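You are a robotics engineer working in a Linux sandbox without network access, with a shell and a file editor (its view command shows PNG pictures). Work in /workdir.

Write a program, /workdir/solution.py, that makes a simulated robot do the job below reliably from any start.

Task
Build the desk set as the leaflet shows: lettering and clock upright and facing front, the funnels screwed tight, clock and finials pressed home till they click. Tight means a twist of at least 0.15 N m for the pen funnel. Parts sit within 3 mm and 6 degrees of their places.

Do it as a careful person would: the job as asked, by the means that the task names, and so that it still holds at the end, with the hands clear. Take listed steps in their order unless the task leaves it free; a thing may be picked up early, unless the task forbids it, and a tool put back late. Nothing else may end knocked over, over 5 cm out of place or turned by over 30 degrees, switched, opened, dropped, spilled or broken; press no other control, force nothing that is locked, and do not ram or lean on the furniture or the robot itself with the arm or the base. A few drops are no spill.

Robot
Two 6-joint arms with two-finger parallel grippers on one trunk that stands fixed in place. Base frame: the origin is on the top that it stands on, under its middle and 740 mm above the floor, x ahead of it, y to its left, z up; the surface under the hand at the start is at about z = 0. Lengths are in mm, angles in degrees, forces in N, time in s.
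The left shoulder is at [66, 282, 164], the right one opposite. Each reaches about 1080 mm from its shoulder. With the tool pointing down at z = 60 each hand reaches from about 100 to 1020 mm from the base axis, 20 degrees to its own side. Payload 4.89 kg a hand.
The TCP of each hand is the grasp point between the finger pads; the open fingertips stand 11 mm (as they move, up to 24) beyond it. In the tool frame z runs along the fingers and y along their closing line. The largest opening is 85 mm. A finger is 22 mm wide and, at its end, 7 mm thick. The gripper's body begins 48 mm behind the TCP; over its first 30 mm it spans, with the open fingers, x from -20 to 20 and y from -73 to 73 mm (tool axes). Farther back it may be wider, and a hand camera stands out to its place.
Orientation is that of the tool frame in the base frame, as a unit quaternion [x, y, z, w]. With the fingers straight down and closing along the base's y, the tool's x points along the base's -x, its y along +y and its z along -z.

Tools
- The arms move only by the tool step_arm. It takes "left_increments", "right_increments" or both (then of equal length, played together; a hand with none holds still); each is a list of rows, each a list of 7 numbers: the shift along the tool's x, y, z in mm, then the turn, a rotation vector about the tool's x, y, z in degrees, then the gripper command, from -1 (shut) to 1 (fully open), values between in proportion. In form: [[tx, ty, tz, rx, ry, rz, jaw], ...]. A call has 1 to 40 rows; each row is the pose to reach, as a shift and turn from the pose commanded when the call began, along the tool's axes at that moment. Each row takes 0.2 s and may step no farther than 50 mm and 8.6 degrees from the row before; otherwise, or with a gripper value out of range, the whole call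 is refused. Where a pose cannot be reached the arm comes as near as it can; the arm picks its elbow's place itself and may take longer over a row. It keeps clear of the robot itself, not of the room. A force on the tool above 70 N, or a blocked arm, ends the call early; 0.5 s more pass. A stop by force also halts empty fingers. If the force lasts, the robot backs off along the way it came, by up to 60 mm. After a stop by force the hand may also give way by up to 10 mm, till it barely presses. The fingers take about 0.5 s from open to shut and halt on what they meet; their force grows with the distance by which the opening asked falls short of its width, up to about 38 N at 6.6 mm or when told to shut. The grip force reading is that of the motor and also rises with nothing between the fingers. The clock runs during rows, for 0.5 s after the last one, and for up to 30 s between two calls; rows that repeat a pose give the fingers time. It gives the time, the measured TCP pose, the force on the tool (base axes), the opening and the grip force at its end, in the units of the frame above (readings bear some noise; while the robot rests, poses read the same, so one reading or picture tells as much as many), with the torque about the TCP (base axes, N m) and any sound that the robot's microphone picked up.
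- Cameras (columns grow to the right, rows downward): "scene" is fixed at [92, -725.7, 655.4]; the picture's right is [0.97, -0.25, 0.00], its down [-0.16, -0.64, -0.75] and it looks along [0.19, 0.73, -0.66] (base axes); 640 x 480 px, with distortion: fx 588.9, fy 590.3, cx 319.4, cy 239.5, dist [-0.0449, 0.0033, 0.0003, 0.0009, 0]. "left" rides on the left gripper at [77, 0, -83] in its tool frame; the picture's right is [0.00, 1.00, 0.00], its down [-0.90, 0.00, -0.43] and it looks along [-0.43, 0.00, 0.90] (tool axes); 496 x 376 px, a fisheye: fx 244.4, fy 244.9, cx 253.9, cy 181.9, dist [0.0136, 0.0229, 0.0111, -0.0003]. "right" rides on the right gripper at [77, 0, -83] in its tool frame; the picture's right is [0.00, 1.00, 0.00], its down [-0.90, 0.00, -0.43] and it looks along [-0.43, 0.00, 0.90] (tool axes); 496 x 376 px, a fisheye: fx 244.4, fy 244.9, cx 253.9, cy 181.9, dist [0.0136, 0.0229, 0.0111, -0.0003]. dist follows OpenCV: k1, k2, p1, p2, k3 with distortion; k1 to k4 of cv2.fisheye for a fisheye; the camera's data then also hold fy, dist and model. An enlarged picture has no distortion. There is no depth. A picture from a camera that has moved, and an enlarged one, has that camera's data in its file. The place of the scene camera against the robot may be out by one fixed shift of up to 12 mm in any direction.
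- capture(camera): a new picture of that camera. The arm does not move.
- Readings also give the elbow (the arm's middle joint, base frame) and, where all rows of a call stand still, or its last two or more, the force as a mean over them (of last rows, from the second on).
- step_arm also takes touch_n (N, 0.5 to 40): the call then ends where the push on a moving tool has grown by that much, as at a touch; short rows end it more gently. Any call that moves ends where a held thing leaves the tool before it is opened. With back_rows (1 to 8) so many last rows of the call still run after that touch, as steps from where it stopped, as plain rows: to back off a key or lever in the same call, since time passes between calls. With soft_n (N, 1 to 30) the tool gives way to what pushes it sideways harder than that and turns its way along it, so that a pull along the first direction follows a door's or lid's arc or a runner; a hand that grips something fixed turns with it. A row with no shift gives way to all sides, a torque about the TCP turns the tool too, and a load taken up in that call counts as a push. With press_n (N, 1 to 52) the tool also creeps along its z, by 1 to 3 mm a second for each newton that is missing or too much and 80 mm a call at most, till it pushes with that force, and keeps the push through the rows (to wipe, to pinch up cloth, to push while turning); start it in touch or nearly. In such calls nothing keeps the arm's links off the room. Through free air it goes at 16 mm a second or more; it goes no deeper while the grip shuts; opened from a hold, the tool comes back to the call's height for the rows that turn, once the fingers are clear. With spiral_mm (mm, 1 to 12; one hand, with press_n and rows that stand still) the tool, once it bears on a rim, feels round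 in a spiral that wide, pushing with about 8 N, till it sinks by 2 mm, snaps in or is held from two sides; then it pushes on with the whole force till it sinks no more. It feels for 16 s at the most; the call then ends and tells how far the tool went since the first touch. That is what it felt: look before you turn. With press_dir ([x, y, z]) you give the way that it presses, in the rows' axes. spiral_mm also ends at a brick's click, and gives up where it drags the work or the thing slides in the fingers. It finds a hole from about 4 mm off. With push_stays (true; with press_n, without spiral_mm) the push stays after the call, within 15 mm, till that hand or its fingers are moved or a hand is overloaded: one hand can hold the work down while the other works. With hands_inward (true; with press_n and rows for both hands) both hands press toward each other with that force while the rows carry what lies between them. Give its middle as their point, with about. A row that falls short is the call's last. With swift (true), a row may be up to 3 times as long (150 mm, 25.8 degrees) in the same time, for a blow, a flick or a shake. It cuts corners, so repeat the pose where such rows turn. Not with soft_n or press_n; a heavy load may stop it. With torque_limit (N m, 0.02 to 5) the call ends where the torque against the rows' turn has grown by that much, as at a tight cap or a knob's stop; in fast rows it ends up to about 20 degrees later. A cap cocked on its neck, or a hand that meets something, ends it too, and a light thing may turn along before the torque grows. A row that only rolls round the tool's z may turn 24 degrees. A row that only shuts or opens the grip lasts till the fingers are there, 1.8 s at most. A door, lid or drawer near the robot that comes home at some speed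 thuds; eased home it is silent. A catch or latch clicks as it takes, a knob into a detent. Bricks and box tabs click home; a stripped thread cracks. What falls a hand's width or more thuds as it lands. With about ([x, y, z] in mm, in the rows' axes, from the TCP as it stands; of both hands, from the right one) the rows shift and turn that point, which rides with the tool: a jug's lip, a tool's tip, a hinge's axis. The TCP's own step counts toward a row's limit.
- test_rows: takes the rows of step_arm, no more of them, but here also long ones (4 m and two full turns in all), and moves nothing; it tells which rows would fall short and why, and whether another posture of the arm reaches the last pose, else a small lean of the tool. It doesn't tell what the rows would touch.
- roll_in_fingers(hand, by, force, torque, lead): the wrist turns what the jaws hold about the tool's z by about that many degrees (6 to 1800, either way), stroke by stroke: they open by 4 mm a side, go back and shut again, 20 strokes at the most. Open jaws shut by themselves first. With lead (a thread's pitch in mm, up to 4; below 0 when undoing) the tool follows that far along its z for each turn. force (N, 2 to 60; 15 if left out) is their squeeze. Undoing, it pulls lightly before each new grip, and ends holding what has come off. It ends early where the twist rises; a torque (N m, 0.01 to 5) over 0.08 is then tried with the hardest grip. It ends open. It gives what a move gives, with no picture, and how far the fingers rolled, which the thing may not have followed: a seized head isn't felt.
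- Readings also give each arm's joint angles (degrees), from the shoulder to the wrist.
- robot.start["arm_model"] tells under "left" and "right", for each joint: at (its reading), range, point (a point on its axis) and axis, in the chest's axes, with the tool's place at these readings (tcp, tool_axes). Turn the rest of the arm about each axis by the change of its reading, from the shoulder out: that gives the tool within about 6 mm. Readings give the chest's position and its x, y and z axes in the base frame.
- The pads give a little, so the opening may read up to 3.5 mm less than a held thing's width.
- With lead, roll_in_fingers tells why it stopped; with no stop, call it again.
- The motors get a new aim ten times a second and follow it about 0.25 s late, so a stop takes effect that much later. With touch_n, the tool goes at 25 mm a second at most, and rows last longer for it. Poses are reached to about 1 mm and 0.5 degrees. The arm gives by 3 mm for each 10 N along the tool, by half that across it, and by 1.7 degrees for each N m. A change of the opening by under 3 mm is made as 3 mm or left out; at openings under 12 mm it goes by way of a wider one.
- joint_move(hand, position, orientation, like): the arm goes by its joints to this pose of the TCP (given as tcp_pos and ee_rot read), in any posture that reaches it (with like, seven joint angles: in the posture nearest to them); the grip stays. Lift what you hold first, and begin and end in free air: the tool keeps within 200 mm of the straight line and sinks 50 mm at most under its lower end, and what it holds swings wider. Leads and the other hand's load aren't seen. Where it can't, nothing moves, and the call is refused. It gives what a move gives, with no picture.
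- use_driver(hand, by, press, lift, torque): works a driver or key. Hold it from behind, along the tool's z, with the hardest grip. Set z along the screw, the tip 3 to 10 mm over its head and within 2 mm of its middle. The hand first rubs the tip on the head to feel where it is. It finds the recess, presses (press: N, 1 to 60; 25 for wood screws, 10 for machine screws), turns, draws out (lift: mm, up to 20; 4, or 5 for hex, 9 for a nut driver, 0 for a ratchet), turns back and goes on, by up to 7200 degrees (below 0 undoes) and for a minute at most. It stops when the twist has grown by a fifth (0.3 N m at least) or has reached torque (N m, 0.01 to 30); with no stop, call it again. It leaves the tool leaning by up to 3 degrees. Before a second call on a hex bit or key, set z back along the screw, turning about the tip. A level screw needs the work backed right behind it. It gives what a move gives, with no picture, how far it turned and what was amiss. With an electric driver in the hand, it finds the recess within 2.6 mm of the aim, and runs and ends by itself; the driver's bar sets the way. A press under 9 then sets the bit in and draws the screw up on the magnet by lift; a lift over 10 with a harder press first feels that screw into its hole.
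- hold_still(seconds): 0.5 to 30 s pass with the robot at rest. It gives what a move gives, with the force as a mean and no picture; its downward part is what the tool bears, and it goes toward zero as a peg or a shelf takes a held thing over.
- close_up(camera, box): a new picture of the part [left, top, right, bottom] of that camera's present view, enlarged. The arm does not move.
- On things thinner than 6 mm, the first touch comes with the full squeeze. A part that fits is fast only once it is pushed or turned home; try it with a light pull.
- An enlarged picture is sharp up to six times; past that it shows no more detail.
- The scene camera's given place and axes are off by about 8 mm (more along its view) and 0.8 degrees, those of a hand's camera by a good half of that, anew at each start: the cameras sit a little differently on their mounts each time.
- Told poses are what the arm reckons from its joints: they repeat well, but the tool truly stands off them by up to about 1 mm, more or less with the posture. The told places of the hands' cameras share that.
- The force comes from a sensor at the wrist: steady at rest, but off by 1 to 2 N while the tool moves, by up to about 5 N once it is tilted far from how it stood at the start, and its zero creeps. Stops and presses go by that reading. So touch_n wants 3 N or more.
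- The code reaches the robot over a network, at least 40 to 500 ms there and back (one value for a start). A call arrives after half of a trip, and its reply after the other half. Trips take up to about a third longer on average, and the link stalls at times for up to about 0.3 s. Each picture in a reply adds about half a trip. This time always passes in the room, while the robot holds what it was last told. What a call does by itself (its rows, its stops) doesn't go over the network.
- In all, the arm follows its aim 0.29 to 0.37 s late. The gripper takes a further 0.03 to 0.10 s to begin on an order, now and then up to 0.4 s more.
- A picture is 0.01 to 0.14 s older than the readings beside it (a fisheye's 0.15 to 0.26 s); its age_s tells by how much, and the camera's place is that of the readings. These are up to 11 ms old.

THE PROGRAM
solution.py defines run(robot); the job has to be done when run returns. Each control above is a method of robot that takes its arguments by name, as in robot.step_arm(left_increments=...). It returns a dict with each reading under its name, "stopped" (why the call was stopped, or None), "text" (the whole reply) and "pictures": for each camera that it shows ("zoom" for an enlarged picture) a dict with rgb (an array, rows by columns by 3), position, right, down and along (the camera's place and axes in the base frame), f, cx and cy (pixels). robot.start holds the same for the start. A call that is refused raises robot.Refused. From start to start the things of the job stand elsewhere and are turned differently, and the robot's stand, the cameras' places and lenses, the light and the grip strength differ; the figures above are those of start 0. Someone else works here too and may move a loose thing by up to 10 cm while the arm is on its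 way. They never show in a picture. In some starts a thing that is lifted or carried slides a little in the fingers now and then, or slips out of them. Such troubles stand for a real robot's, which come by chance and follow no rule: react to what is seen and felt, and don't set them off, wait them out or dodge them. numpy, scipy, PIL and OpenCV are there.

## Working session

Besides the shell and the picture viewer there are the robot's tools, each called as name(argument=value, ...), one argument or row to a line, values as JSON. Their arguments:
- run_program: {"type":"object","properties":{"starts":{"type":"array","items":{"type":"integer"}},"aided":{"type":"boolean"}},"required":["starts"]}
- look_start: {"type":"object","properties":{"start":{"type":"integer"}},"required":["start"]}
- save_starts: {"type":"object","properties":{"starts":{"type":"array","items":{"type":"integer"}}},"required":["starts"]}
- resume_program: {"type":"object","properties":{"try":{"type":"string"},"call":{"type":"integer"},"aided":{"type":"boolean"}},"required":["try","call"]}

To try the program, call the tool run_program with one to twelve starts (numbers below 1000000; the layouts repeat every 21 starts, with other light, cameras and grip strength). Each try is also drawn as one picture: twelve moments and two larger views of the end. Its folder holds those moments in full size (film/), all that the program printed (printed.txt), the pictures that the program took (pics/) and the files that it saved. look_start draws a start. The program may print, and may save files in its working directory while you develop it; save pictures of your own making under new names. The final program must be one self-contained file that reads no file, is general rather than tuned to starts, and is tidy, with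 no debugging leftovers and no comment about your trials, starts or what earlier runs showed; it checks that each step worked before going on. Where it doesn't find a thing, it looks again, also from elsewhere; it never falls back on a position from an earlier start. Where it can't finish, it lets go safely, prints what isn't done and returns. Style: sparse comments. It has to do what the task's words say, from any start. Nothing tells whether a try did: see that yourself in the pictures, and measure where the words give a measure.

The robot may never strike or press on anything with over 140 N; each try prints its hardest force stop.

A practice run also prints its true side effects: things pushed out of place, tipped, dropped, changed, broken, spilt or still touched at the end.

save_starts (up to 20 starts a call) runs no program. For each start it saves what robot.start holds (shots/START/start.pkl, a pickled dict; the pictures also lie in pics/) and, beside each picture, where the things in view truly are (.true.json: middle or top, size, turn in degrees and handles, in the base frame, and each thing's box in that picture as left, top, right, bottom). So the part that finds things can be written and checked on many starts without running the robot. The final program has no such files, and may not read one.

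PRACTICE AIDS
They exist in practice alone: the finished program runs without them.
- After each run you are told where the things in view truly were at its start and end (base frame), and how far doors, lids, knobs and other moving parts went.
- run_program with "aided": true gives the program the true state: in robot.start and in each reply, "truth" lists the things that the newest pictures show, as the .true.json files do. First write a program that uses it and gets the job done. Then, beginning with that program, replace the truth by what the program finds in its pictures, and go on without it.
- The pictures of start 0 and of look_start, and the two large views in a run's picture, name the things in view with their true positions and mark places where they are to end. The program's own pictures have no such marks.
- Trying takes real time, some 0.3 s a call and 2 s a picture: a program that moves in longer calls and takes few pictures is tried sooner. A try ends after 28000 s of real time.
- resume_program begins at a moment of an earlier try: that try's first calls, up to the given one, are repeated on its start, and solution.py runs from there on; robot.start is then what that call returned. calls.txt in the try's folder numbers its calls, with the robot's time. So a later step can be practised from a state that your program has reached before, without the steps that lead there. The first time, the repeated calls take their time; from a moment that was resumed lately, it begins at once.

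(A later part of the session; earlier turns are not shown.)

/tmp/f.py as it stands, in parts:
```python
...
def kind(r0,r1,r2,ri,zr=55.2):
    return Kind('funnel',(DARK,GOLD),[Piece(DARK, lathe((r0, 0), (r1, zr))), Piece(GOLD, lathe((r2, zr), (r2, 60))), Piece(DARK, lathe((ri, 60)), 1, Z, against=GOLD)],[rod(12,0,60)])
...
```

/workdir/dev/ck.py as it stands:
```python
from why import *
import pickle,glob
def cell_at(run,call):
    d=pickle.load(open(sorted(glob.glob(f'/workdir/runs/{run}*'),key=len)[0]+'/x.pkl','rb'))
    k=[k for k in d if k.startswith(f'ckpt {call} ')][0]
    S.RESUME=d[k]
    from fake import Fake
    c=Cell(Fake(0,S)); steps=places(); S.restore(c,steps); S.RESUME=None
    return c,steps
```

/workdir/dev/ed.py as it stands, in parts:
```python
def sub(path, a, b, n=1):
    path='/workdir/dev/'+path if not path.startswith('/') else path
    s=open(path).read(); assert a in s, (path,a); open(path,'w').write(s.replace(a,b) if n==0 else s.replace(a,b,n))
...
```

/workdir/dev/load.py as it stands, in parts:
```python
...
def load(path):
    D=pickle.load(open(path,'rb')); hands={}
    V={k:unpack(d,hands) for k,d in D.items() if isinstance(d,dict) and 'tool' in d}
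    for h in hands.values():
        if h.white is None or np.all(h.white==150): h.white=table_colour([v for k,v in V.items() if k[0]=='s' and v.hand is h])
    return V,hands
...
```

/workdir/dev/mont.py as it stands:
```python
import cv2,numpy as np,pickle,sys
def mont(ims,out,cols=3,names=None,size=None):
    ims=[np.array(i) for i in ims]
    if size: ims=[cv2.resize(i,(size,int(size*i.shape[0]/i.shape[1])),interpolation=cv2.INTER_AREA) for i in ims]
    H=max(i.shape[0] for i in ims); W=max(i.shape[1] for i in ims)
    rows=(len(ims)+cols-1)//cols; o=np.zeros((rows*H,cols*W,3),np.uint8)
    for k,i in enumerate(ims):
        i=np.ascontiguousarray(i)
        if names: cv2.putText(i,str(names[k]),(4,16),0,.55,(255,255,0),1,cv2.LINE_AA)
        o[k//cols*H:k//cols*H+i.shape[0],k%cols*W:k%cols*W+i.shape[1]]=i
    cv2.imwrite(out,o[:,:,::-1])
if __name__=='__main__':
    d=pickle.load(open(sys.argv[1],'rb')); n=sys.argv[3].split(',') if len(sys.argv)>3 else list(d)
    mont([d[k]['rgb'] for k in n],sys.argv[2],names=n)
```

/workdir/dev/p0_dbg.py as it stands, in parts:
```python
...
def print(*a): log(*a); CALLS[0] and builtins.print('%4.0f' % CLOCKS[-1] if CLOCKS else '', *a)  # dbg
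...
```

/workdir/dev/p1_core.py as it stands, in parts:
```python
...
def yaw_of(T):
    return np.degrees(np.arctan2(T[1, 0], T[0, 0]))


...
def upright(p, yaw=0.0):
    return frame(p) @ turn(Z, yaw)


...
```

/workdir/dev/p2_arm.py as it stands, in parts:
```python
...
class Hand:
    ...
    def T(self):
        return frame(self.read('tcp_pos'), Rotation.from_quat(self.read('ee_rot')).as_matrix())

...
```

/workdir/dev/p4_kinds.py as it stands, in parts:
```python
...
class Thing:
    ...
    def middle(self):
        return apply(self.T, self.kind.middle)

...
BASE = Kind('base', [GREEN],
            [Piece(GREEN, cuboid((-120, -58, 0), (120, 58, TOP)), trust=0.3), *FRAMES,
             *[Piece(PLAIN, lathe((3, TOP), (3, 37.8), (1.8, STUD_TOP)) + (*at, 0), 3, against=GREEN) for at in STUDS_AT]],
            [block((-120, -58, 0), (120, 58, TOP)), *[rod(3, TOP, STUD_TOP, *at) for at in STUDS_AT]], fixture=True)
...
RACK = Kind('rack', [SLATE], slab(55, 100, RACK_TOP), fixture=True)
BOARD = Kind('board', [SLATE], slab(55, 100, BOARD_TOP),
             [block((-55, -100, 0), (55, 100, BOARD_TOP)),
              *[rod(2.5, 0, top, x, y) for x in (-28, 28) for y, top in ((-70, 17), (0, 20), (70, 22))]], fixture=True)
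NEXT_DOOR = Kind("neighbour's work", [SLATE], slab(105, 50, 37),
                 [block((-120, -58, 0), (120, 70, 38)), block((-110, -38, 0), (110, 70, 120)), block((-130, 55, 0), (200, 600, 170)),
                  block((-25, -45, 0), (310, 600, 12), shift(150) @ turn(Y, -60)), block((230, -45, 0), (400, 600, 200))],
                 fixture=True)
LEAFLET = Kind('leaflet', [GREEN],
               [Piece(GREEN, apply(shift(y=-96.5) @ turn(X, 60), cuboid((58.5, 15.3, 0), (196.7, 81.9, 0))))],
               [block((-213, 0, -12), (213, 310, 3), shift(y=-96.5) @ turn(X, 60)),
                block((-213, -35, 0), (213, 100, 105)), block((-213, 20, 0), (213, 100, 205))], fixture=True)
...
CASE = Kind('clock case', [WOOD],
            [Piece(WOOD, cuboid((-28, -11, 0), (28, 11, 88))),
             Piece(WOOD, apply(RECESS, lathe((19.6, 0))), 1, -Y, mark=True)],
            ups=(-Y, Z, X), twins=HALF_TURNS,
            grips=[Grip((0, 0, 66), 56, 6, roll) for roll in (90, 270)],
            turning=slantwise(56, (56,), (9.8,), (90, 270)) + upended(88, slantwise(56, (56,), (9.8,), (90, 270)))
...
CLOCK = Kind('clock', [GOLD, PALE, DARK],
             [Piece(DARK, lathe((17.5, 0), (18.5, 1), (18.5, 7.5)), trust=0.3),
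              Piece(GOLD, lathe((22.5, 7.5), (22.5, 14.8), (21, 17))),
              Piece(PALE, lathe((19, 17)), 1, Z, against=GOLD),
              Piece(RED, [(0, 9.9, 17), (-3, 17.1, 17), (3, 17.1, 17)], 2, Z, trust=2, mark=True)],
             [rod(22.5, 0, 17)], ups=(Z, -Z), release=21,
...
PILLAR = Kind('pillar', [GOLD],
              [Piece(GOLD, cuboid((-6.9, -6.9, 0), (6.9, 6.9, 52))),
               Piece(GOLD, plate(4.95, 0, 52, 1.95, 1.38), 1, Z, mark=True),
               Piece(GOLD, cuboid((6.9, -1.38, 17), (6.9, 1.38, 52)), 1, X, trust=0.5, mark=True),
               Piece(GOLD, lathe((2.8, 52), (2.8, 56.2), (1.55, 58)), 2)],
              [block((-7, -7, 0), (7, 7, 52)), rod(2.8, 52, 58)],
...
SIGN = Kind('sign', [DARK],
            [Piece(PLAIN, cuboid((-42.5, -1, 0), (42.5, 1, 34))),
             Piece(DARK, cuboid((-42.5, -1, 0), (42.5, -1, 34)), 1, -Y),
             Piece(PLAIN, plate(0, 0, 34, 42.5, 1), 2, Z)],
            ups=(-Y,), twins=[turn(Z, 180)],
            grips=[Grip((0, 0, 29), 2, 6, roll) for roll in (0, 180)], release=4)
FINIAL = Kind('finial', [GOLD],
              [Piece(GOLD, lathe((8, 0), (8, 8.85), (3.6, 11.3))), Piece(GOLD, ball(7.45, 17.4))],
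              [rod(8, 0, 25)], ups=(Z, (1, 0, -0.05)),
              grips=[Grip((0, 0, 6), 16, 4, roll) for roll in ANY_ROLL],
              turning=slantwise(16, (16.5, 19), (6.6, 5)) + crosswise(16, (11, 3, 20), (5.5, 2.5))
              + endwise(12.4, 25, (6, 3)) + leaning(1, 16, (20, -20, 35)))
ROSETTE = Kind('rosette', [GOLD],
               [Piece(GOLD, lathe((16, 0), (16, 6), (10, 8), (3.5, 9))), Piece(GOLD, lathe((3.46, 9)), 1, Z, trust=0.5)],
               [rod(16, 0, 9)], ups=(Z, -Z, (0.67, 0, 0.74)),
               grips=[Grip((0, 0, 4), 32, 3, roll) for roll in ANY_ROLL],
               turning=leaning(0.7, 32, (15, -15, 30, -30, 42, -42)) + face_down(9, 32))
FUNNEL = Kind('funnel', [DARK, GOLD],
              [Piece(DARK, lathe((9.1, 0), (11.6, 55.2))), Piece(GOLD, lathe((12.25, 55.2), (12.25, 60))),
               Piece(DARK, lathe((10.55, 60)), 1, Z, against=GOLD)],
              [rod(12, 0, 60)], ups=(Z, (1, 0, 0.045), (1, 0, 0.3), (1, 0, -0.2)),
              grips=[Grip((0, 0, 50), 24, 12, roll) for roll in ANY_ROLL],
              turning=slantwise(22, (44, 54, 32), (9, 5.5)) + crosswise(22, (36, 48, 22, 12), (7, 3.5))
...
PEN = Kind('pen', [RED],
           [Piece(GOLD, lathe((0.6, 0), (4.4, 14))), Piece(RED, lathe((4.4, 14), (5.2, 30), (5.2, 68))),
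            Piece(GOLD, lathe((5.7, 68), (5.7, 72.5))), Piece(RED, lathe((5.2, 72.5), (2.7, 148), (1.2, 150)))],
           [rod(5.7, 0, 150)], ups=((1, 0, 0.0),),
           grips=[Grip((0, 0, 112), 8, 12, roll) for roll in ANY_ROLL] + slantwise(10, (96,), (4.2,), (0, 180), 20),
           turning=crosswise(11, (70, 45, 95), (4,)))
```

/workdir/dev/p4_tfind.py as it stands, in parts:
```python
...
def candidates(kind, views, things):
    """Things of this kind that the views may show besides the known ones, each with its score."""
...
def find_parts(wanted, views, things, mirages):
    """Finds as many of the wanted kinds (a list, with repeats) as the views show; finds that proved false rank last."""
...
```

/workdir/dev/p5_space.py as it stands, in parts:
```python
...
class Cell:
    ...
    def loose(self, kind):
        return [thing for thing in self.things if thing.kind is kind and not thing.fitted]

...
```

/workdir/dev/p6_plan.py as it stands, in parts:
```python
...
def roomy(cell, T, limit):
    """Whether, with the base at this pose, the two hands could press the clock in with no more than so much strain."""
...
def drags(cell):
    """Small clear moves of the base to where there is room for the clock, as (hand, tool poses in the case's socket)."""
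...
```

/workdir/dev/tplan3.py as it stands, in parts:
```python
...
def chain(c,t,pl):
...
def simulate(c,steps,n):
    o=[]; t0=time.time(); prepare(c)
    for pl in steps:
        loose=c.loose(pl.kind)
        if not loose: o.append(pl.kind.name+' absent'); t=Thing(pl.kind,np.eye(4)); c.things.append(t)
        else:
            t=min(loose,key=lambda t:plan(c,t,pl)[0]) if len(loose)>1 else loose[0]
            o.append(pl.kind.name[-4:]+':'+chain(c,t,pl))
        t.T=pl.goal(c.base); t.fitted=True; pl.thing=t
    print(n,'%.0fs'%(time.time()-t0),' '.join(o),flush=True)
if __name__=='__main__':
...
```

```bash
cd /workdir && cat dev/p5_space.py; cat dev/p0_dbg.py; cat dev/load.py dev/why.py
```

```text
# ---------------------------------------------------------------- keeping clear

PARKS = [np.array([a, -38, 100, 62, 90, 0], float) for a in (-20, 20, 60, 95, -60)]
BODY_GAP, FOREARM_GAP, TRUNK_GAP, ARM_GAP = 25.0, 32.0, 13.0, 28.0
LEVERS = np.array([9, 9, 7, 5, 4.5, 1.8])
TRAVEL_GAP = 15.0
UNSEEN = [block((-300, -900, 0), (430, 900, 160)), block((430, -900, 0), (900, 900, 270))]


def arm_beads(hand, q, width=OPEN):
    gripper = np.vstack([PALM, finger_beads(width)[::6]])
    return np.concatenate([hand.arm.links(q), carried(hand.arm.pose(q), gripper)], -2)


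class Space:
    """Judges stacks of poses of one hand against the room, the trunk and both arms."""

    def __init__(self, hand, blocks, others, daring):
        self.arm, self.refused, self.blocks, self.others, self.daring = hand.arm, hand.refused, blocks, others, daring

    def gaps(self, q, T, width, load):
        links, palm, near = self.arm.links(q), carried(T, PALM), finger_beads(width)
        near = carried(T, near if load is None else np.vstack([near, load]))
        room = np.minimum(block_gap(self.blocks, near) - 0.4,
                          block_gap(self.blocks, np.concatenate([palm, links[:, 15:]], 1)) - 6)
        gripper = np.concatenate([palm, near[:, near[0, :, 3] > 5][:, ::2]], 1)
        moving = np.concatenate([gripper, links[:, 6:]], 1)
        own = [block_gap(TRUNK, moving) - TRUNK_GAP,
               gap_between(np.concatenate([gripper, links[:, WRIST]], 1), links[:, UPPER]) - BODY_GAP,
               gap_between(np.concatenate([gripper, links[:, -3:]], 1), links[:, FORE]) - FOREARM_GAP,
               np.max([gap_between(moving, other) for other in self.others], 0) - ARM_GAP]
        shunned = [np.linalg.norm((q - posture) * LEVERS, axis=1) - 20 for posture in self.refused]
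        return room, np.min([np.min(own, 0) + self.daring, *shunned], 0)

    def slack(self, poses, width, load=None):
        """The spare distance at each pose; below zero a pose is not to be used."""
        T = np.reshape(poses, (-1, 4, 4))
        q = self.arm.joints(T)
        least = np.full(len(T), -99.0)
        reached = np.flatnonzero(~np.isnan(q[:, 0]))
        for k in range(0, len(reached), 200):
            some = reached[k:k + 200]
            least[some] = np.minimum(*self.gaps(q[some], T[some], width, load))
        return least.reshape(np.shape(poses)[:-2])

    def swing(self, qa, qb, step):
        return np.linspace(qa, qb, int(np.linalg.norm((qb - qa) * LEVERS) / step) + 2)

    def route(self, start, goal, width, load=None):
        """A clear way from start to goal as a list of poses, or None. It rises first if it leads far, and slows near things."""
        ends = np.array([start, goal])
        q_ends = self.arm.joints(ends)
        if np.isnan(q_ends).any():
            return None
        room_ends, own_ends = self.gaps(q_ends, ends, width, load)

        def clear(q, widening):
            away = np.linalg.norm((q[:, None] - q_ends) * LEVERS, axis=2)
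            some = (away.min(1) < 200) | (np.arange(len(q)) % 3 == (len(q) - 1) % 3)
            room, own = self.gaps(q[some], self.arm.pose(q[some]), width, load)
            wanted = np.minimum(np.minimum(room_ends, 3) - 1 + widening * away[some], TRAVEL_GAP).min(1)
            return np.all(room >= wanted) and np.all(own >= np.minimum(own_ends - 2 + 0.03 * away[some], 0).min(1))

        def joined(qa, qb):
            return clear(self.swing(qa, qb, 8), 0.08)

        def raised(T, height):
            q = self.arm.joints(np.array([T] + line(T, moved(T, Z * max(0, height - T[2, 3])), 7)))
            return list(q[::4]) + [q[-1]] if np.isfinite(q).all() and clear(q, 0.03) else None

        span = np.linalg.norm((q_ends[0] - q_ends[1]) * LEVERS)
        stops = None
        heights = (0, 150, 210, 270, 340) if span < 330 else (210, 270, 150, 340, 0) if load is None else (110, 160, 210, 270, 340, 0)
        for height in heights:
            out, back = raised(start, height), raised(goal, height)
            if out and back and joined(out[-1], back[-1]):
                stops = out + back[::-1]
                break
        if stops is None:
            out, back = (next(filter(None, (raised(T, h) for h in (270, 210, 150))), [q]) for T, q in zip(ends, q_ends))
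            middle = search(out[-1], back[-1], joined)
            if middle is None:
                return None
            stops = out + middle + back[::-1]
        fine = np.concatenate([self.swing(a, b, 8) for a, b in zip(stops, stops[1:])])
        poses, way = self.arm.pose(fine), [start]
        strides = minimum_filter1d(np.clip(2.2 * self.gaps(fine, poses, width, load)[0], 12, 46), 9)
        for here, ahead, stride in zip(poses, poses[1:], strides):
            if len(line(way[-1], ahead, stride)) > 1:
                way.append(here)
        return way[1:] + [goal]


def search(qa, qb, joined):
    """Stops between two postures, found by growing a tree from each; None if the trees don't meet."""
    draw = np.random.default_rng(0)
    trees = [[qa]], [[qb]]

    def nearest(tree, q):
        return min(tree, key=lambda branch: np.linalg.norm((branch[-1] - q) * LEVERS))

    for k in range(500):
        aim = qa + (qb - qa) * draw.random() + draw.normal(0, [25, 22, 25, 30, 18, 50]) + [0, -5, -12, -15, 0, 0]
        aim = np.clip(aim, JOINT_RANGE[:, 0] + 3, JOINT_RANGE[:, 1] - 3)
        branch = nearest(trees[k % 2], aim)
        q = branch[-1] + (aim - branch[-1]) * min(1, draw.uniform(60, 400) / np.linalg.norm((aim - branch[-1]) * LEVERS))
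        if not joined(branch[-1], q):
            continue
        trees[k % 2].append(branch + [q])
        other = nearest(trees[1 - k % 2], q)
        if joined(q, other[-1]):
            path = (branch + [q] + other[::-1])[::1 - 2 * (k % 2)]
            stops = [path.pop(0)]
            while path:
                skip = next(i for i in range(len(path) - 1, -1, -1) if i == 0 or joined(stops[-1], path[i]))
                stops, path = stops + [path[skip]], path[skip + 1:]
            return stops
    return None


class Cell:
    """Both hands and what is known to stand round them."""

    def __init__(self, robot):
        self.robot = robot
        self.hands = [Hand(robot, 'left'), Hand(robot, 'right')]
        self.base, self.things, self.fixed = None, [], UNSEEN
        self.tried, self.mirages, self.daring = [], [], 0

    def other(self, hand):
        return self.hands[hand is self.hands[0]]

    def loose(self, kind):
        return [thing for thing in self.things if thing.kind is kind and not thing.fitted]

    def space(self, hand, without=(), as_it_is=False):
        """Unless it is taken as it is, the idle arm may be in whichever parking pose suits."""
        skip = list(without) + [h.held.thing for h in self.hands if h.held]
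        blocks = [TABLE] + self.fixed + [b for t in self.things if t not in skip for b in t.blocks()]
        idle = self.other(hand)
        others = [arm_beads(idle, idle.q, idle.width)] if as_it_is else [arm_beads(idle, q) for q in PARKS[::2] + PARKS[3:4]]
        return Space(hand, blocks, others, self.daring)

    def drive(self, hand, goal, width=None):
        """Takes the hand to the goal while the other one stays; False if no way is found.

        It first rises, if need be, to where the fingers have room to go to their new width.
        """
        space, width = self.space(hand, as_it_is=True), hand.asked if width is None else width
        if width != hand.asked:
            sweep = np.vstack([finger_beads(w) for w in np.linspace(hand.asked, width, 5)])
            lifts = (moved(hand.T, height * Z) for height in (0, 25, 50, 90, 140))
            roomy = next((T for T in lifts if block_gap(space.blocks, carried(T, sweep)) > 8), None)
            if roomy is None or roomy[2, 3] > hand.T[2, 3] and not self.drive(hand, roomy):
                return False
        way = space.route(hand.T, goal, *((hand.held.width, hand.held.beads()) if hand.held else (width,)))
        why = way and hand.play([hand.T] * (width != hand.asked) + way, width)
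        if why:
            raise Trouble(f'the {hand.name} hand was stopped on its way: {why}')
        return bool(way)

    def travel(self, hand, goal, width=None, then=()):
        """Takes the hand to the goal, first parking the other arm clear of it and of the poses that follow."""
        idle = self.other(hand)
        postures = hand.arm.joints(np.array([goal, *then]))
        if np.isnan(postures).any():
            raise Trouble('a pose is out of reach')
        mine = arm_beads(hand, postures).reshape(-1, 4)

        def room(q):
            return min(gap_between(mine, arm_beads(idle, q)), 70)

        if idle.T[2, 3] > 400 and room(idle.q) >= min(50, max(map(room, PARKS)) - 3) and self.drive(hand, goal, width):
            return
        for again in (False, True):
            for q in sorted(PARKS, key=room, reverse=True)[:3]:
                if room(q) > ARM_GAP - 3 and self.drive(idle, idle.arm.pose(q)) and self.drive(hand, goal, width):
                    return
            if not again:
                any(self.drive(hand, hand.arm.pose(q)) for q in PARKS[:2])
        raise Trouble(f'no clear way for the {hand.name} hand')
import pickle, time, base64, types  # dbg
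import numpy as np  # dbg
np.set_printoptions(precision=2, suppress=True, linewidth=200)  # dbg
SAVED, CLOCKS, CALLS, RESUME, TRUTH = {}, [], [0], None, {}  # dbg
STEPS, STOP, SKIP = [], None, ()  # dbg
def exit(): raise SystemExit  # dbg
import builtins, io  # dbg
LOG = io.StringIO()  # dbg
def log(*a): builtins.print('%4.0f' % CLOCKS[-1] if CLOCKS else '', *a, file=LOG if CALLS[0] else None)  # dbg
def print(*a): log(*a); CALLS[0] and builtins.print('%4.0f' % CLOCKS[-1] if CLOCKS else '', *a)  # dbg
def keep(v, name, things=()):  # dbg
    import cv2  # dbg
    SAVED['%03d %s' % (sum('tool' in d for d in SAVED.values()), name)] = dict(png=cv2.imencode('.png', v.rgb)[1], f=v.f, centre=v.centre, tool=v.tool, width=v.width, name=v.hand.name, lens=v.hand.lens, white=v.hand.white,  # dbg
        things=[(t.kind.name, t.pose_in(v).copy(), t.sunk, t.holder is v.hand) for t in things])  # dbg
class Counted:  # dbg
    def __init__(self, robot):  # dbg
        self.robot, self.Refused, self.start = robot, robot.Refused, dict(robot.start)  # dbg
        if RESUME:  # dbg
            self.start.update(RESUME['start']); CALLS[0] = RESUME['call']  # dbg
    def __getattr__(self, name):  # dbg
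        def call(**kw):  # dbg
            r = getattr(self.robot, name)(**kw); CALLS[0] += 1  # dbg
            if r.get('truth'): TRUTH['last'] = r['truth']  # dbg
            return r  # dbg
        return call  # dbg
def mark(cell, steps, name, **more):  # dbg
    ts = cell.things  # dbg
    at = lambda t: next((k for k, u in enumerate(ts) if u is t), None)  # dbg
    s = cell.robot.start  # dbg
    SAVED['ckpt %d %s' % (CALLS[0], name)] = dict(call=CALLS[0], more=more, fixed=list(cell.fixed), base=at(cell.base),  # dbg
        start=dict(arm_model=s['arm_model'], pictures={n: {**s['pictures'][n], 'rgb': s['pictures'][n]['rgb'] * 0} for n in ('left', 'right')}),  # dbg
        things=[(t.kind.name, t.T.copy(), t.sunk, at(t.seat), t.settled) for t in ts], steps=[(at(p.thing), 0) for p in steps],  # dbg
        hands=[(h.lens, h.white, list(h.mounts), h.asked, h.held and (at(h.held.thing), h.held.pose, h.held.width, h.held.point)) for h in cell.hands])  # dbg
    log('ckpt', CALLS[0], name)  # dbg
def restore(cell, steps):  # dbg
    R = RESUME  # dbg
    kinds = {k.name: k for k in globals().values() if isinstance(k, Kind)}  # dbg
    ts = cell.things = [Thing(kinds[n], T, sunk) for n, T, sunk, _, _ in R['things']]  # dbg
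    get = lambda k: None if k is None else ts[k]  # dbg
    for t, (*_, seat, settled) in zip(ts, R['things']): t.seat, t.settled, t.oriented, t.fitted = get(seat), settled, seat == R['base'], seat == R['base']  # dbg
    if len(R['steps']) < len(steps): steps.pop(1); steps[0].kind = CASED_CLOCK  # dbg
    for p, (k, done) in zip(steps, R['steps']): p.thing = get(k)  # dbg
    cell.base, cell.fixed = get(R['base']), R['fixed']  # dbg
    for h in cell.hands: h.calibrated = True  # dbg
    for h, (h.lens, h.white, h.mounts, h.asked, held) in zip(cell.hands, R['hands']):  # dbg
        if held: h.held = Load(ts[held[0]], *(tuple(held[1:]) + (ts[held[0]].kind.grips[0].point,))[:3]); ts[held[0]].holder = h; ts[held[0]].oriented = True  # dbg
    return R['more']  # dbg
def truths(*words):  # dbg
    for t in TRUTH.get('last', ()):  # dbg
        if any(w in t['name'] for w in words): log('    true', t['name'], t['centre'], 'yaw', t['yaw'], 'tilt', t['tilt'])  # dbg
def balk(hand, reply):  # dbg
    other = Hand(hand.robot, 'left' if hand.name == 'right' else 'right'); other.reply = reply  # dbg
    a, b = arm_beads(hand, hand.q, hand.width), arm_beads(other, other.q, other.width)  # dbg
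    d = np.linalg.norm(a[:, None, :3] - b[:, :3], axis=2) - a[:, 3:] - b[:, 3]  # dbg
    log('    balk', hand.name, hand.q.round(1).tolist(), other.q.round(1).tolist(), hand.width, other.width, 'gap %.1f' % d.min(), np.unravel_index(d.argmin(), d.shape), 'trunk %.1f' % block_gap(TRUNK, a[6:]))  # dbg
import sys,pickle,types,glob,time,json; sys.path[:0]=['/workdir','/workdir/dev']
import numpy as np
import solution as S
from solution import *
from mont import mont
np.set_printoptions(precision=2,suppress=True,linewidth=200)
def unpack(d,hands):
    if 'png' in d: d['rgb']=cv2.imdecode(d.pop('png'),1)
    v=View.__new__(View); v.__dict__.update({k:d[k] for k in('rgb','f','centre','tool','width')}); v.masks={}; v.extra=d
    if d['name'] not in hands: hands[d['name']]=types.SimpleNamespace(name=d['name'],white=d.get('white'))
    hands[d['name']].lens=d['lens'].copy()
    v.hand=hands[d['name']]; return v
def load(path):
    D=pickle.load(open(path,'rb')); hands={}
    V={k:unpack(d,hands) for k,d in D.items() if isinstance(d,dict) and 'tool' in d}
    for h in hands.values():
        if h.white is None or np.all(h.white==150): h.white=table_colour([v for k,v in V.items() if k[0]=='s' and v.hand is h])
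    return V,hands
PAL=np.array([[200,200,200],[255,200,0],[150,80,30],[255,0,0],[0,160,0],[0,0,0],[255,255,255],[80,80,255]],np.uint8)
def labels(v):
    m=np.array([np.full(v.rgb.shape[:2],127)]+[v.mask(c) for c in range(1,8)]); return PAL[m.argmax(0)]
RUNS={3:'012_start3',13:'012_start13',8:'013_start8',5:'013_start5',12:'013_start12',7:'013_start7',17:'014_start17',16:'014_start16'}
def truth(s):
    th={}
    for c in ['scene','left','right']:
        for t in json.load(open(f'/workdir/shots/{s%21}/pics/000_{c}.true.json'))['things']: th[(t['name'],tuple(t['centre']))]=t
    return list(th.values())
def overlay(v,things,im=None,edges=False,others=()):
    im=np.ascontiguousarray(np.uint8(np.clip(v.balanced*170,0,255))) if im is None else im
    for t in things:
        for piece,P,at,n,_ in outline(v,v.camera,t.pose_in(v),t,backdrop(v,t,others)):
            for a in at: cv2.circle(im,np.int32(a*8).tolist(),7,(0,255,255),-1,cv2.LINE_AA,3)
    return im
from tplan2 import *
def why(c,h,T,w,skip):
    q=h.arm.joints(T)
    if np.isnan(q[0]):
        keep=S.JOINT_RANGE.copy(); S.JOINT_RANGE[:]=[[-999,999]]*6; q=h.arm.joints(T); S.JOINT_RANGE[:]=keep
        return 'range '+' '.join(f'q{i+1}={q[i]:.0f}' for i in range(6) if not keep[i,0]<=q[i]<=keep[i,1])
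    L=h.arm.links(q); G={'fing':(carried(T,finger_beads(w)),.4),'palm':(carried(T,PALM),6),'link':(L[15:],6)}
    o=[(block_gap(b,s)-m,g+'/'+n) for n,b in [('table',[TABLE])]+[(t.kind.name[:6],t.blocks()) for t in c.things if t not in skip] for g,(s,m) in G.items()]
    grip=np.vstack([G['palm'][0],G['fing'][0][G['fing'][0][:,3]>5]])
    o+=[(block_gap(TRUNK,grip)-TRUNK_GAP,'grip/trunk'),(block_gap(TRUNK,L[6:])-TRUNK_GAP,'link/trunk'),(gap_between(np.vstack([grip,L[WRIST]]),L[UPPER])-BODY_GAP,'/upper'),(gap_between(grip,L[FORE])-BODY_GAP,'/fore')]
    o+=[(max(gap_between(np.vstack([grip,L[6:]]),x) for x in c.space(h).others)-ARM_GAP,'/otherarm')]
    return ' '.join(f'{n}{g:.1f}' for g,n in sorted(o)[:2] if g<0) or 'ok'
def whytake(c,t,grips,spare=9):
    print('==',t.kind.name,t.middle.round(1),'axis',t.T[:3,2].round(2))
    for g in grips:
        T=t.T@g.tool
        if T[2,2]<-.3: print('  tilt %.0f cam%s'%(angle_between(-T[:3,2],Z),'up' if T[2,0]>0 else 'dn'),*['| '+why(c,h,T,g.width+spare,[t]) for h in c.hands])
```

```bash
cd /workdir && sed -i 's/,flush=True)/)/' dev/tplan3.py && (time ./py dev/tplan3.py 034_start16 034_start13 034_start17 029_start6) 2>&1 | tail -20
```

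```text
 034_start16 47s case:L70>L0 lock:L0>R0>R63 llar:R0 llar:R0 sign:R0 nial:R0 nial:L45>R0 ette:R0 ette:R0 nnel:R0 nnel:L45>R0 pen:L0 pen:L0
 034_start13 36s case:R45>L0 lock:R50 llar:R0 llar:R0 sign:L0 nial:L0 nial:L90>L45>L0 ette:L0 ette:L0 nnel:L55>R0 nnel:L45>R0 pen:L0 pen:L0
 034_start17 23s case:R45>R0 lock:R50n llar:L0 llar:L0 sign:L0 nial:R45>L0 nial:L90>L55>L0 ette:R0 ette:L0 nnel:R0 nnel:R0 pen:L0 pen:L0
 029_start6 20s case:L45>L0 lock:R50 llar:R0 llar:R0 sign:L0 nial:L0 nial:L45>L0 ette:L0 ette:R0 nnel:R0 nnel:R0 pen:L0 pen:L0

real	2m8.412s
user	1m58.148s
sys	0m7.081s
```

```bash
cd /workdir && cat > /tmp/t1.py <<'E'
from ck import *
c,steps=cell_at('034_start16',58)
t0=time.time()
print('roomy now', roomy(c,c.base.T,40), time.time()-t0)
h,tools=next(drags(c),(None,None))
print(h and h.name, time.time()-t0)
print(tools[0][:3,3], tools[-1][:3,3], yaw_of(tools[0]), yaw_of(tools[-1]), len(tools))
print(c.base.T[:3,3], yaw_of(c.base.T))
for t in c.things: print(t.kind.name, t.middle.round())
E
./py /tmp/t1.py
```

```text
 roomy now False 4.146548509597778
 right 16.456019401550293
 [159.47 148.96  37.94] [199.47 148.96  37.94] 115.21334463794065 115.21334463794065 11
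 [148.45 172.58   0.49] -154.78690581466145
 base [148. 173.  20.]
 rack [324. 418.  18.]
 sign [324. 418.  41.]
 pillar [248. 393.  51.]
 pillar [283. 350.  51.]
 pen [367. 484.  81.]
 pen [401. 442.  81.]
 board [346. -20.   6.]
 neighbour's work [ 316. -292.   18.]
 neighbour's work [ 320. -692.   18.]
 leaflet [541. -62.  42.]
 clock case [ 180. -167.   10.]
 finial [278.  13.  24.]
 rosette [191. -40.   4.]
 rosette [381. 135.   5.]
 finial [288. -45.  18.]
 funnel [418.   4.  42.]
 clock [531. 470.   9.]
 funnel [425. -60.  23.]
```

```bash
cd /workdir && ./py dev/show.py 034_start13 | tr '\n' ';' | cut -c1-2500; echo; cat dev/p4_sight.py
```

```text
 ['000 survey', '001 survey', '002 survey', '003 survey', '004 survey', '005 survey', '006 survey', '007 survey', '008 survey', '009 survey', '010 survey', '011 survey', '012 survey', '013 survey', '014 survey', '015 survey', '016 survey', '017 survey', '018 clock case', '019 clock case', '020 clock case pre', '021 clock case lay', '022 clock case', '023 clock case', '024 clock case pre', '025 clock case seat', '026 clock case near', '027 clock case done', '028 clock', '029 clock', '030 clock pre', '031 clock seat', '032 clock seat', '033 survey', '034 survey', '035 survey', '036 survey', '037 survey', '038 survey', '039 survey', '040 survey', '041 survey', '042 survey', '043 survey', '044 survey', '045 survey', '046 survey', '047 survey', '048 survey', '049 survey', '050 survey', '051 clock case done', '052 clock case done', '053 clock case done', '054 clock case done', '055 survey', '056 survey', '057 survey', '058 survey', '059 survey', '060 survey', '061 survey', '062 survey', '063 survey', '064 survey', '065 survey', '066 survey', '067 survey', '068 survey', '069 survey', '070 survey', '071 survey', '072 survey',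 '073 survey', '074 survey', '075 survey', '076 survey', '077 survey', '078 survey', '079 clock case', '080 clock case', '081 clock case pre', '082 clock case seat', '083 clock case near', '084 clock case done', '085 clock done', '086 clock done', '087 clock done', '088 survey', '089 survey', '090 survey', '091 survey', '092 survey', '093 survey', '094 survey', '095 survey', '096 survey', '097 survey', '098 survey', '099 survey', '100 survey', '101 survey', '102 survey', '103 survey', '104 survey', '105 survey', '106 clock case done', '107 survey', '108 survey', '109 survey', '110 survey', '111 survey', '112 survey', '113 survey', '114 survey', '115 survey', '116 survey', '117 survey', '118 survey', '119 survey', '120 survey', '121 survey', '122 survey', '123 survey', '124 survey', '125 survey', '126 survey', '127 survey', '128 survey', '129 survey', '130 survey', '131 clock done', '132 clock done', '133 clock done', '134 survey', '135 survey', '136 survey', '137 survey', '138 survey', '139 survey', '140 survey', '141 survey', '142 survey', '143 survey', '144 survey', '145 survey', '146 survey', '147 survey', '148 survey', '149 survey', '150 survey', '151 survey', '152 clock case done', '153 survey', '154 survey', '155 survey', '156 survey', '157 survey', '158 survey', '159 survey', '160 survey', '161 survey', '162 survey', '163 survey', '164 



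# ---------------------------------------------------------------- fitting outlines

HIDDEN, OWN = 255, 16


def sketch(view, camera, T, pieces, sunk):
    """The pieces' outlines in a view, in drawing order, as (piece, corners in the room, corners in the picture)."""
    eye, drawn = apply(inv(T), camera[:3, 3]), []
    for piece in sorted(pieces, key=lambda p: (p.layer, -np.linalg.norm(p.middle - eye))):
        if piece.face is not None and unit(eye - piece.middle) @ piece.face < 0.04:
            continue
        points = apply(T, piece.points)
        if points[:, 2].max() > sunk:
            points[:, 2] = np.maximum(points[:, 2], sunk)
            uv = np.clip(view.project(points, camera), -6000, 6000)
            hull = cv2.convexHull(np.float32(uv), returnPoints=False)[:, 0]
            drawn.append((piece, points[hull], uv[hull]))
    return drawn


def paint(canvas, uv, value, origin=0):
    cv2.fillConvexPoly(canvas, np.int32(np.round((uv - origin) * 8)), int(value), cv2.LINE_8, 3)


def backdrop(view, thing, others):
    """The colours of other things behind this one, and where something stands before it."""
    behind = np.zeros(view.rgb.shape[:2], np.uint8)
    before = np.zeros_like(behind) if thing and thing.holder is view.hand else view.fingers.copy()
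    eye = view.camera[:3, 3]
    depth = np.linalg.norm(thing.middle - eye) if thing and not thing.kind.fixture else np.inf
    for other in others:
        if other is not thing and not other.kind.fixture and view.shows(other.middle_in(view), -300):
            nearer = np.linalg.norm(other.middle_in(view) - eye) < depth
            for piece, _, uv in sketch(view, view.camera, other.pose_in(view), other.pieces, other.sunk):
                paint(*((before, uv, 1) if nearer else (behind, uv, piece.colour)))
    return behind, cv2.dilate(before, np.ones((5, 5), np.uint8))


def outline(view, camera, T, thing, scene):
    """Points on each piece's visible edges: in the room, in the picture, their normals, and if the colour ends there."""
    drawn = sketch(view, camera, T, thing.pieces, thing.sunk)
    canvas, colours = scene[0].copy(), np.arange(256)
    for k, (piece, _, uv) in enumerate(drawn):
        paint(canvas, uv, OWN + k)
        colours[OWN + k] = piece.colour
    canvas[scene[1] > 0] = HIDDEN
    canvas = np.pad(canvas[4:-4, 4:-4], 4, constant_values=HIDDEN)
    found = []
    for k, (piece, points, uv) in enumerate(drawn):
        sides = np.roll(uv, -1, 0) - uv
        ends = np.r_[0, np.cumsum(np.linalg.norm(sides, axis=1))]
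        if ends[-1] < 12:
            continue
        count = int(np.clip(ends[-1] / 6, 16, 240))
        along = (np.arange(count) + 0.5) * ends[-1] / count
        side = np.searchsorted(ends, along) - 1
        share = ((along - ends[side]) / np.diff(ends)[side])[:, None]
        P = points[side] + share * (np.roll(points, -1, 0) - points)[side]
        at, normal = view.project(P, camera), unit(sides[side][:, ::-1] * [1, -1])
        normal *= np.sign(dot(normal, at - uv.mean(0)))
        inner, outer = (canvas[tuple(np.clip(np.round(at + s * normal).astype(int), 0, len(canvas) - 1).T[::-1])]
                        for s in (-1.4, 1.8))
        border = colours[outer] != piece.colour
        keep = (inner == OWN + k) & (outer < OWN + k) & (P[:, 2] > thing.sunk + 0.3)
        keep &= border | (piece.colour == PLAIN) | (piece.face is not None)
        if keep.any():
            found.append((piece, P[keep], at[keep], normal[keep], border[keep]))
    return found


def find_edges(view, piece, at, normal, border, reach):
    """For each point, the way in pixels to the edge along its normal, and how surely it is that edge."""
    half = int(np.ceil(reach)) + 4
    steps = np.arange(-half, half + 1.0)
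    u, v = np.float32(at.T[:, :, None] + normal.T[:, :, None] * steps)
    colour = cv2.remap(view.balanced, u, v, cv2.INTER_LINEAR, borderMode=cv2.BORDER_REPLICATE)
    slope = np.linalg.norm(colour[:, 4:-2] - colour[:, 2:-4], axis=2)
    sure = ramp(slope, 0.015, 0.06)
    if piece.colour != PLAIN or piece.against:
        like = cv2.remap(view.mask(piece.against or piece.colour), u, v, cv2.INTER_LINEAR, borderMode=cv2.BORDER_REPLICATE)
        like = like / (-255 if piece.against else 255)
        drop = np.maximum(like[:, :-6] - like[:, 6:], like[:, 1:-5] - like[:, 5:-1])
        sure = sure * np.where(border[:, None] | bool(piece.against), np.clip(2 * drop + 0.1, 0.02, 1), 1)
    score = np.sqrt(slope) * sure * np.exp(-0.7 * (steps[3:-3] / max(reach, 2)) ** 2)
    rows, best = np.arange(len(at)), np.clip(score.argmax(1), 1, score.shape[1] - 2)
    for _ in range(2):
        best = np.clip(best + np.argmax([slope[rows, best + d] for d in (-1, 0, 1)], 0) - 1, 1, score.shape[1] - 2)
    a, b, c = (slope[rows, best + d] for d in (-1, 0, 1))
    return steps[3 + best] + np.clip(0.5 * (c - a) / np.maximum(2 * b - a - c, 1e-6), -1, 1), sure[rows, best]


def fit(thing, views, spread, others=(), reaches=(5, 3, 1.5, 0.8, 0.6), axes=np.eye(3), loose=0.25):
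    """The pose that lays the thing's edges on those in the views, and the share of edges that were found.

    spread tells how far the pose may be from the thing's present one (three shifts and three turns about the axes).
    loose is how far each view but the last may be off. In each view the outline may also be a little fat or lean.
    """
    T, centre = thing.T.copy(), thing.pivot
    scenes = [backdrop(v, thing, others) for v in views]
    both = np.kron(np.eye(2), axes)
    give = np.array([[loose, loose, 0.12]] * (len(views) - 1) + [[0.05, 0.05, 0.12]])
    prior = np.diag(np.r_[np.zeros(6), give.ravel() ** -2.0])
    prior[:6, :6] = both @ np.diag(np.array(spread, float) ** -2) @ both.T
    slips, shares = np.zeros((len(views), 3)), []
    for reach in reaches:
        middle = apply(T, centre)
        H, shares = prior.copy(), []
        g = -prior @ np.r_[middle - apply(thing.T, centre), rotvec(T @ inv(thing.T)), slips.ravel()]
        for k, view in enumerate(views):
            across = np.linalg.svd(unit(middle - view.camera[:3, 3])[None])[2][1:]
            camera, scale = moved(view.camera, -slips[k, :2] @ across), view.scale(middle)
            rows = []
            for piece, P, at, normal, border in outline(view, camera, T, thing, scenes[k]):
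                way, sure = find_edges(view, piece, at, normal, border, max(reach * scale, 2))
                m = np.c_[normal, -dot(normal, at - view.centre) / view.f] @ camera[:3, :3].T
                fat = np.full(len(P), 1.0 if piece.face is None else 0.0)
                error = way * apply(inv(camera), P)[:, 2] / view.f - fat * slips[k, 2]
                rows.append(np.c_[m, np.radians(np.cross(P - middle, m)), m @ across.T, fat, error, sure, 0 * fat + piece.trust])
            if not rows:
                continue
            rows = np.vstack(rows)
            J, (error, sure, trust) = rows[:, :9], rows[:, 9:].T
            noise = 0.07 + 0.35 / scale
            weight = trust * sure / (1 + (error / max(0.45 * reach, 2 * noise)) ** 2) * min(1, 25 / len(rows)) / noise ** 2
            own = np.r_[0:6, 6 + 3 * k:9 + 3 * k]
            H[np.ix_(own, own)] += J.T @ (J * weight[:, None])
            g[own] += J.T @ (weight * error)
            shares.append(np.average((sure > 0.35) * (np.abs(error) < 0.2 + 1.3 / scale), weights=trust) * min(1, len(rows) / 12))
        step = np.linalg.solve(H, g)
        T = frame(middle + step[:3]) @ turn(step[3:6], 1) @ frame(-middle) @ T
        slips += step[6:].reshape(-1, 3)
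    return T, float(np.mean(sorted(shares)[len(shares) // 3:])) if shares else 0.0


def stencil(view, thing, T, scene=None):
    """Weights that pick out the thing's main colour at this pose: their corner, the weights, and the colours drawn."""
    drawn = sketch(view, view.camera, T, thing.pieces, thing.sunk)
    corners = np.vstack([uv for _, _, uv in drawn])
    rim = int(np.clip(2.0 * view.scale(T[:3, 3]), 2, 8))
    low = np.clip(corners.min(0) - rim - 2, 0, len(view.rgb)).astype(int)
    high = np.clip(corners.max(0) + rim + 3, 0, len(view.rgb)).astype(int)
    if np.prod(high - low) < 0.6 * np.prod(np.ptp(corners, axis=0)) + 20:
        return None
    window = np.s_[low[1]:high[1], low[0]:high[0]]
    canvas = np.zeros(high[::-1] - low[::-1], np.uint8) if scene is None else scene[0][window].copy()
    for piece, _, uv in drawn:
        paint(canvas, uv, OWN + piece.colour, low)
    key = thing.kind.colours[0]
    whole = np.count_nonzero(canvas == OWN + key)
    if scene is not None:
        canvas[scene[1][window] > 0] = HIDDEN
    inside = canvas == OWN + key
    if np.count_nonzero(inside) < max(0.4 * whole, 8):
        return None
    border = cv2.dilate(np.uint8(inside), np.ones((2 * rim + 1,) * 2, np.uint8)).astype(bool)
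    border &= (canvas % OWN != key) & (canvas != HIDDEN) & (canvas != OWN + PLAIN)
    return window, np.float32(inside / inside.sum() - border / max(border.sum(), 1)) / 255, canvas


def cover(view, thing, T, scene=None):
    """How well the thing's colours at this pose fill their places in the view and end there; None if it is out of sight."""
    found = stencil(view, thing, T, scene)
    if found is None:
        return None
    window, weights, canvas = found
    key, *others = thing.kind.colours
    score = float(np.sum(view.mask(key)[window] * weights))
    second = max(others, key=lambda colour: np.sum(canvas == OWN + colour), default=None)
    if second and np.any(canvas == OWN + second):
        score *= 0.3 + 0.7 * ramp(view.mask(second)[window][canvas == OWN + second].mean(), 30, 170)
    return score


def sampled(layer, view, T, points):
    """A layer of the view at rows of points on a part."""
    return cv2.remap(layer, np.float32(view.project(apply(T, points))), None, cv2.INTER_LINEAR)


def mark_seen(kind, T, view):
    """How much the view speaks for (above zero) or against the part's mark being where this pose puts it."""
    light = np.log(0.1 + view.balanced[..., 1])
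    if kind is PILLAR:
        inside, outside = sampled(light, view, T, [[(r, side * y, 52) for r in np.linspace(3.8, 6.2, 6) for side in (1, -1)]
                                                   for y in (0.85, 1.95)])
        return 3 * abs(np.mean(outside - inside))
    facing = ramp(-unit(apply(inv(T), view.camera[:3, 3]) - kind.middle)[1], 0.15, 0.35)
    if kind is CASE:
        spokes = [[r * heading(a) for r in np.linspace(16, 23, 15)] for a in ANY_ROLL]
        seen = np.median(np.ptp(sampled(light, view, T @ RECESS, spokes), axis=1)) / 0.22
    else:
        letters = [[(x, -1, z) for x in np.linspace(-30, 30, 90)] for z in np.linspace(14, 22, 8)]
        seen = sampled(view.mask(GOLD), view, T, letters).mean() / 20
    return 1.5 * facing * min(seen - 1, 1)


def calibrate(hand, base, views):
    """Finds where the hand's camera truly sits from its views of the base's sockets; returns the base's pose."""
    corners = np.vstack([p.points for p in FRAMES[::2]])
    seen = []
    for view in views:
        marks = Thing(SOCKETS, base.T)
        marks.T = fit(marks, [view], (9, 9, 5, 0.3, 0.3, 2), reaches=(10, 8, 5, 3, 1.5))[0]
        T, share = fit(marks, [view], (5, 5, 5, 2, 2, 2), reaches=(1.5, 1, 0.6, 0.6))
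        if share > 0.6:
            seen.append((view, view.project(apply(T, corners))))
    if len(seen) < 4:
        raise Trouble(f'the {hand.name} camera does not see the sockets well enough')
    spread = np.r_[50, 50, 0.7, 0.15, 0.15, 10, 4, 4, 4, 0.5, 0.5, 0.5, np.tile([0.15, 0.15, 0.15, 0.06, 0.06, 0.06], len(seen))]
    level = upright(base.T[:3, 3] * [1, 1, 0], yaw_of(base.T))

    def errors(x):
        points, lens = apply(level @ twist(x[:6]), corners), LENS @ twist(x[6:12])
        return np.concatenate([x / spread] + [(v.project(points, v.tool @ twist(off) @ lens) - uv).ravel() / 0.12
                                              for (v, uv), off in zip(seen, x[12:].reshape(-1, 6))])

    x = least_squares(errors, np.zeros(len(spread)), max_nfev=12).x
    hand.lens = LENS @ twist(x[6:12])
    return level @ twist(x[:6])
```

```bash
cd /workdir && cat > /tmp/t2.py <<'E'
from ck import *
from load import load
c,steps=cell_at('034_start13',115)
V,hands=load('runs/034_start13/x.pkl')
keys=sorted(V)
views=[V[k] for k in keys[33:51]]
things=[t for t in c.things if t.kind in (BASE,RACK,BOARD,LEAFLET,NEXT_DOOR,SIGN,PILLAR,PEN)]
for kind in (CLOCK,ROSETTE,FINIAL):
    t0=time.time()
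    cs=sorted(candidates(kind,views,things),key=lambda c:-c[0])
    print(kind.name,time.time()-t0)
    for s,t in cs[:10]: print('  %.2f'%s,t.middle.round(),t.T[:3,2].round(2))
wanted=[CASE,CLOCK,FINIAL,FINIAL,ROSETTE,ROSETTE,FUNNEL,FUNNEL]
for t in find_parts(wanted,views,things,[]): print(t.kind.name,t.middle.round(),t.T[:3,2].round(2))
E
./py /tmp/t2.py
```

```text
 clock 0.9763345718383789
   0.47 [414. -37.   7.] [ 0.01 -0.01 -1.  ]
   0.46 [414. -37.   7.] [ 0. -0. -1.]
   0.46 [414. -37.   7.] [ 0.   -0.01 -1.  ]
 rosette 3.132350206375122
   0.84 [ 254. -340.    5.] [-0.  0.  1.]
   0.83 [ 254. -340.    5.] [-0.  0.  1.]
   0.78 [ 254. -339.    4.] [-0.01 -0.   -1.  ]
   0.78 [ 254. -338.    4.] [-0.01 -0.   -1.  ]
   0.76 [ 356. -353.    4.] [-0.  0.  1.]
   0.76 [ 356. -353.    4.] [-0.  0.  1.]
   0.75 [ 357. -353.    4.] [-0.  0.  1.]
   0.74 [ 356. -353.    3.] [-0.01  0.   -1.  ]
   0.73 [ 356. -353.    3.] [-0.02 -0.   -1.  ]
   0.62 [ 358. -352.    4.] [-0.02  0.01 -1.  ]
 finial 4.808884382247925
   0.77 [ 234. -206.   23.] [-0.04  0.02  1.  ]
   0.76 [ 234. -206.   23.] [-0.04  0.02  1.  ]
   0.74 [ 234. -206.   23.] [-0.04  0.02  1.  ]
   0.69 [ 247. -243.   15.] [-0.97  0.23 -0.05]
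   0.68 [ 247. -243.   15.] [-0.97  0.23 -0.05]
   0.67 [ 247. -242.   16.] [-0.98  0.17 -0.12]
   0.66 [ 247. -242.   16.] [-0.98  0.16 -0.13]
   0.54 [ 250. -242.   17.] [ 0.92 -0.38  0.03]
   0.52 [ 235. -213.   13.] [ 0.04 -0.96 -0.29]
   0.51 [ 249. -244.   16.] [ 0.97 -0.06  0.25]
 rosette [ 254. -340.    5.] [-0.  0.  1.]
 finial [ 234. -206.   23.] [-0.04  0.02  1.  ]
 rosette [ 356. -353.    4.] [-0.  0.  1.]
 finial [ 247. -243.   15.] [-0.97  0.23 -0.05]
 clock case [294. -25.  62.] [ 0.02 -0.01  1.  ]
 clock [414. -37.   7.] [ 0.01 -0.01 -1.  ]
 funnel [ 389. -255.   22.] [-0.31 -0.95  0.05]
```

```bash
cd /workdir && cat dev/ed.py dev/build.sh dev/brief.sh && python3 - <<'E'
import sys; sys.path.insert(0,'dev')
from ed import *
sub('p4_kinds.py',"ups=(Z, -Z, (0.67, 0, 0.74))","ups=(Z, (0.67, 0, 0.74))")
E
dev/build.sh; cat > /tmp/t3.py <<'E'
from ck import *
c,steps=cell_at('034_start13',115)
t=c.loose(CLOCK)[0] if c.loose(CLOCK) else None
for h in c.hands:
    if h.held: h.held.thing.holder=None; h.held=None
t.T=upright(np.array([414.,-37,0]),20)@CLOCK.rests[1]; t.sunk=-50; t.seat=None
from tplan3 import chain
t0=time.time(); print(chain(c,t,steps[1]), time.time()-t0)
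for at in [(300,150),(200,-150),(450,100),(230,60)]:
    t.T=upright(np.array([*at,0.]),70)@CLOCK.rests[1]
    t0=time.time(); print(at,chain(c,t,steps[1]), time.time()-t0)
E
./py /tmp/t3.py
```

```text
def sub(path, a, b, n=1):
    path='/workdir/dev/'+path if not path.startswith('/') else path
    s=open(path).read(); assert a in s, (path,a); open(path,'w').write(s.replace(a,b) if n==0 else s.replace(a,b,n))
import re
def replace_def(path, name, text, indent=''):
    path='/workdir/dev/'+path; s=open(path).read()
    m=re.search(r'^%sdef %s\(.*?(?=^%sdef |^%s@|^def |^class |^# ---|\Z)' % (indent,name,indent,indent), s, re.S|re.M); assert m, name
    tail=m[0][len(m[0].rstrip('\n')):]
    open(path,'w').write(s[:m.start()]+text.strip('\n')+tail+s[m.end():])
#!/bin/bash
# -f: final build without the debugging lines
cd /workdir/dev
if [ "$1" = "-f" ]; then cat p[1-9]_*.py | grep -v '# dbg$' > ../solution.py; else cat p[0-9]_*.py "$@" > ../solution.py; fi
python3 -c "import ast;ast.parse(open('/workdir/solution.py').read())"
#!/bin/bash
grep -E "Trying|Not done|is built|Traceback|Error| cost |roll |not taken|missing \['|could not|heard|dip " /workdir/runs/$1/log.txt -h | cut -c1-${2:-150} | uniq
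 L120>R50 21.6324679851532
 (300, 150) FAIL 30.5275137424469
 (200, -150) FAIL 28.590133666992188
 (450, 100) R120>L57 21.541831016540527
 (230, 60) FAIL 30.469937562942505
```

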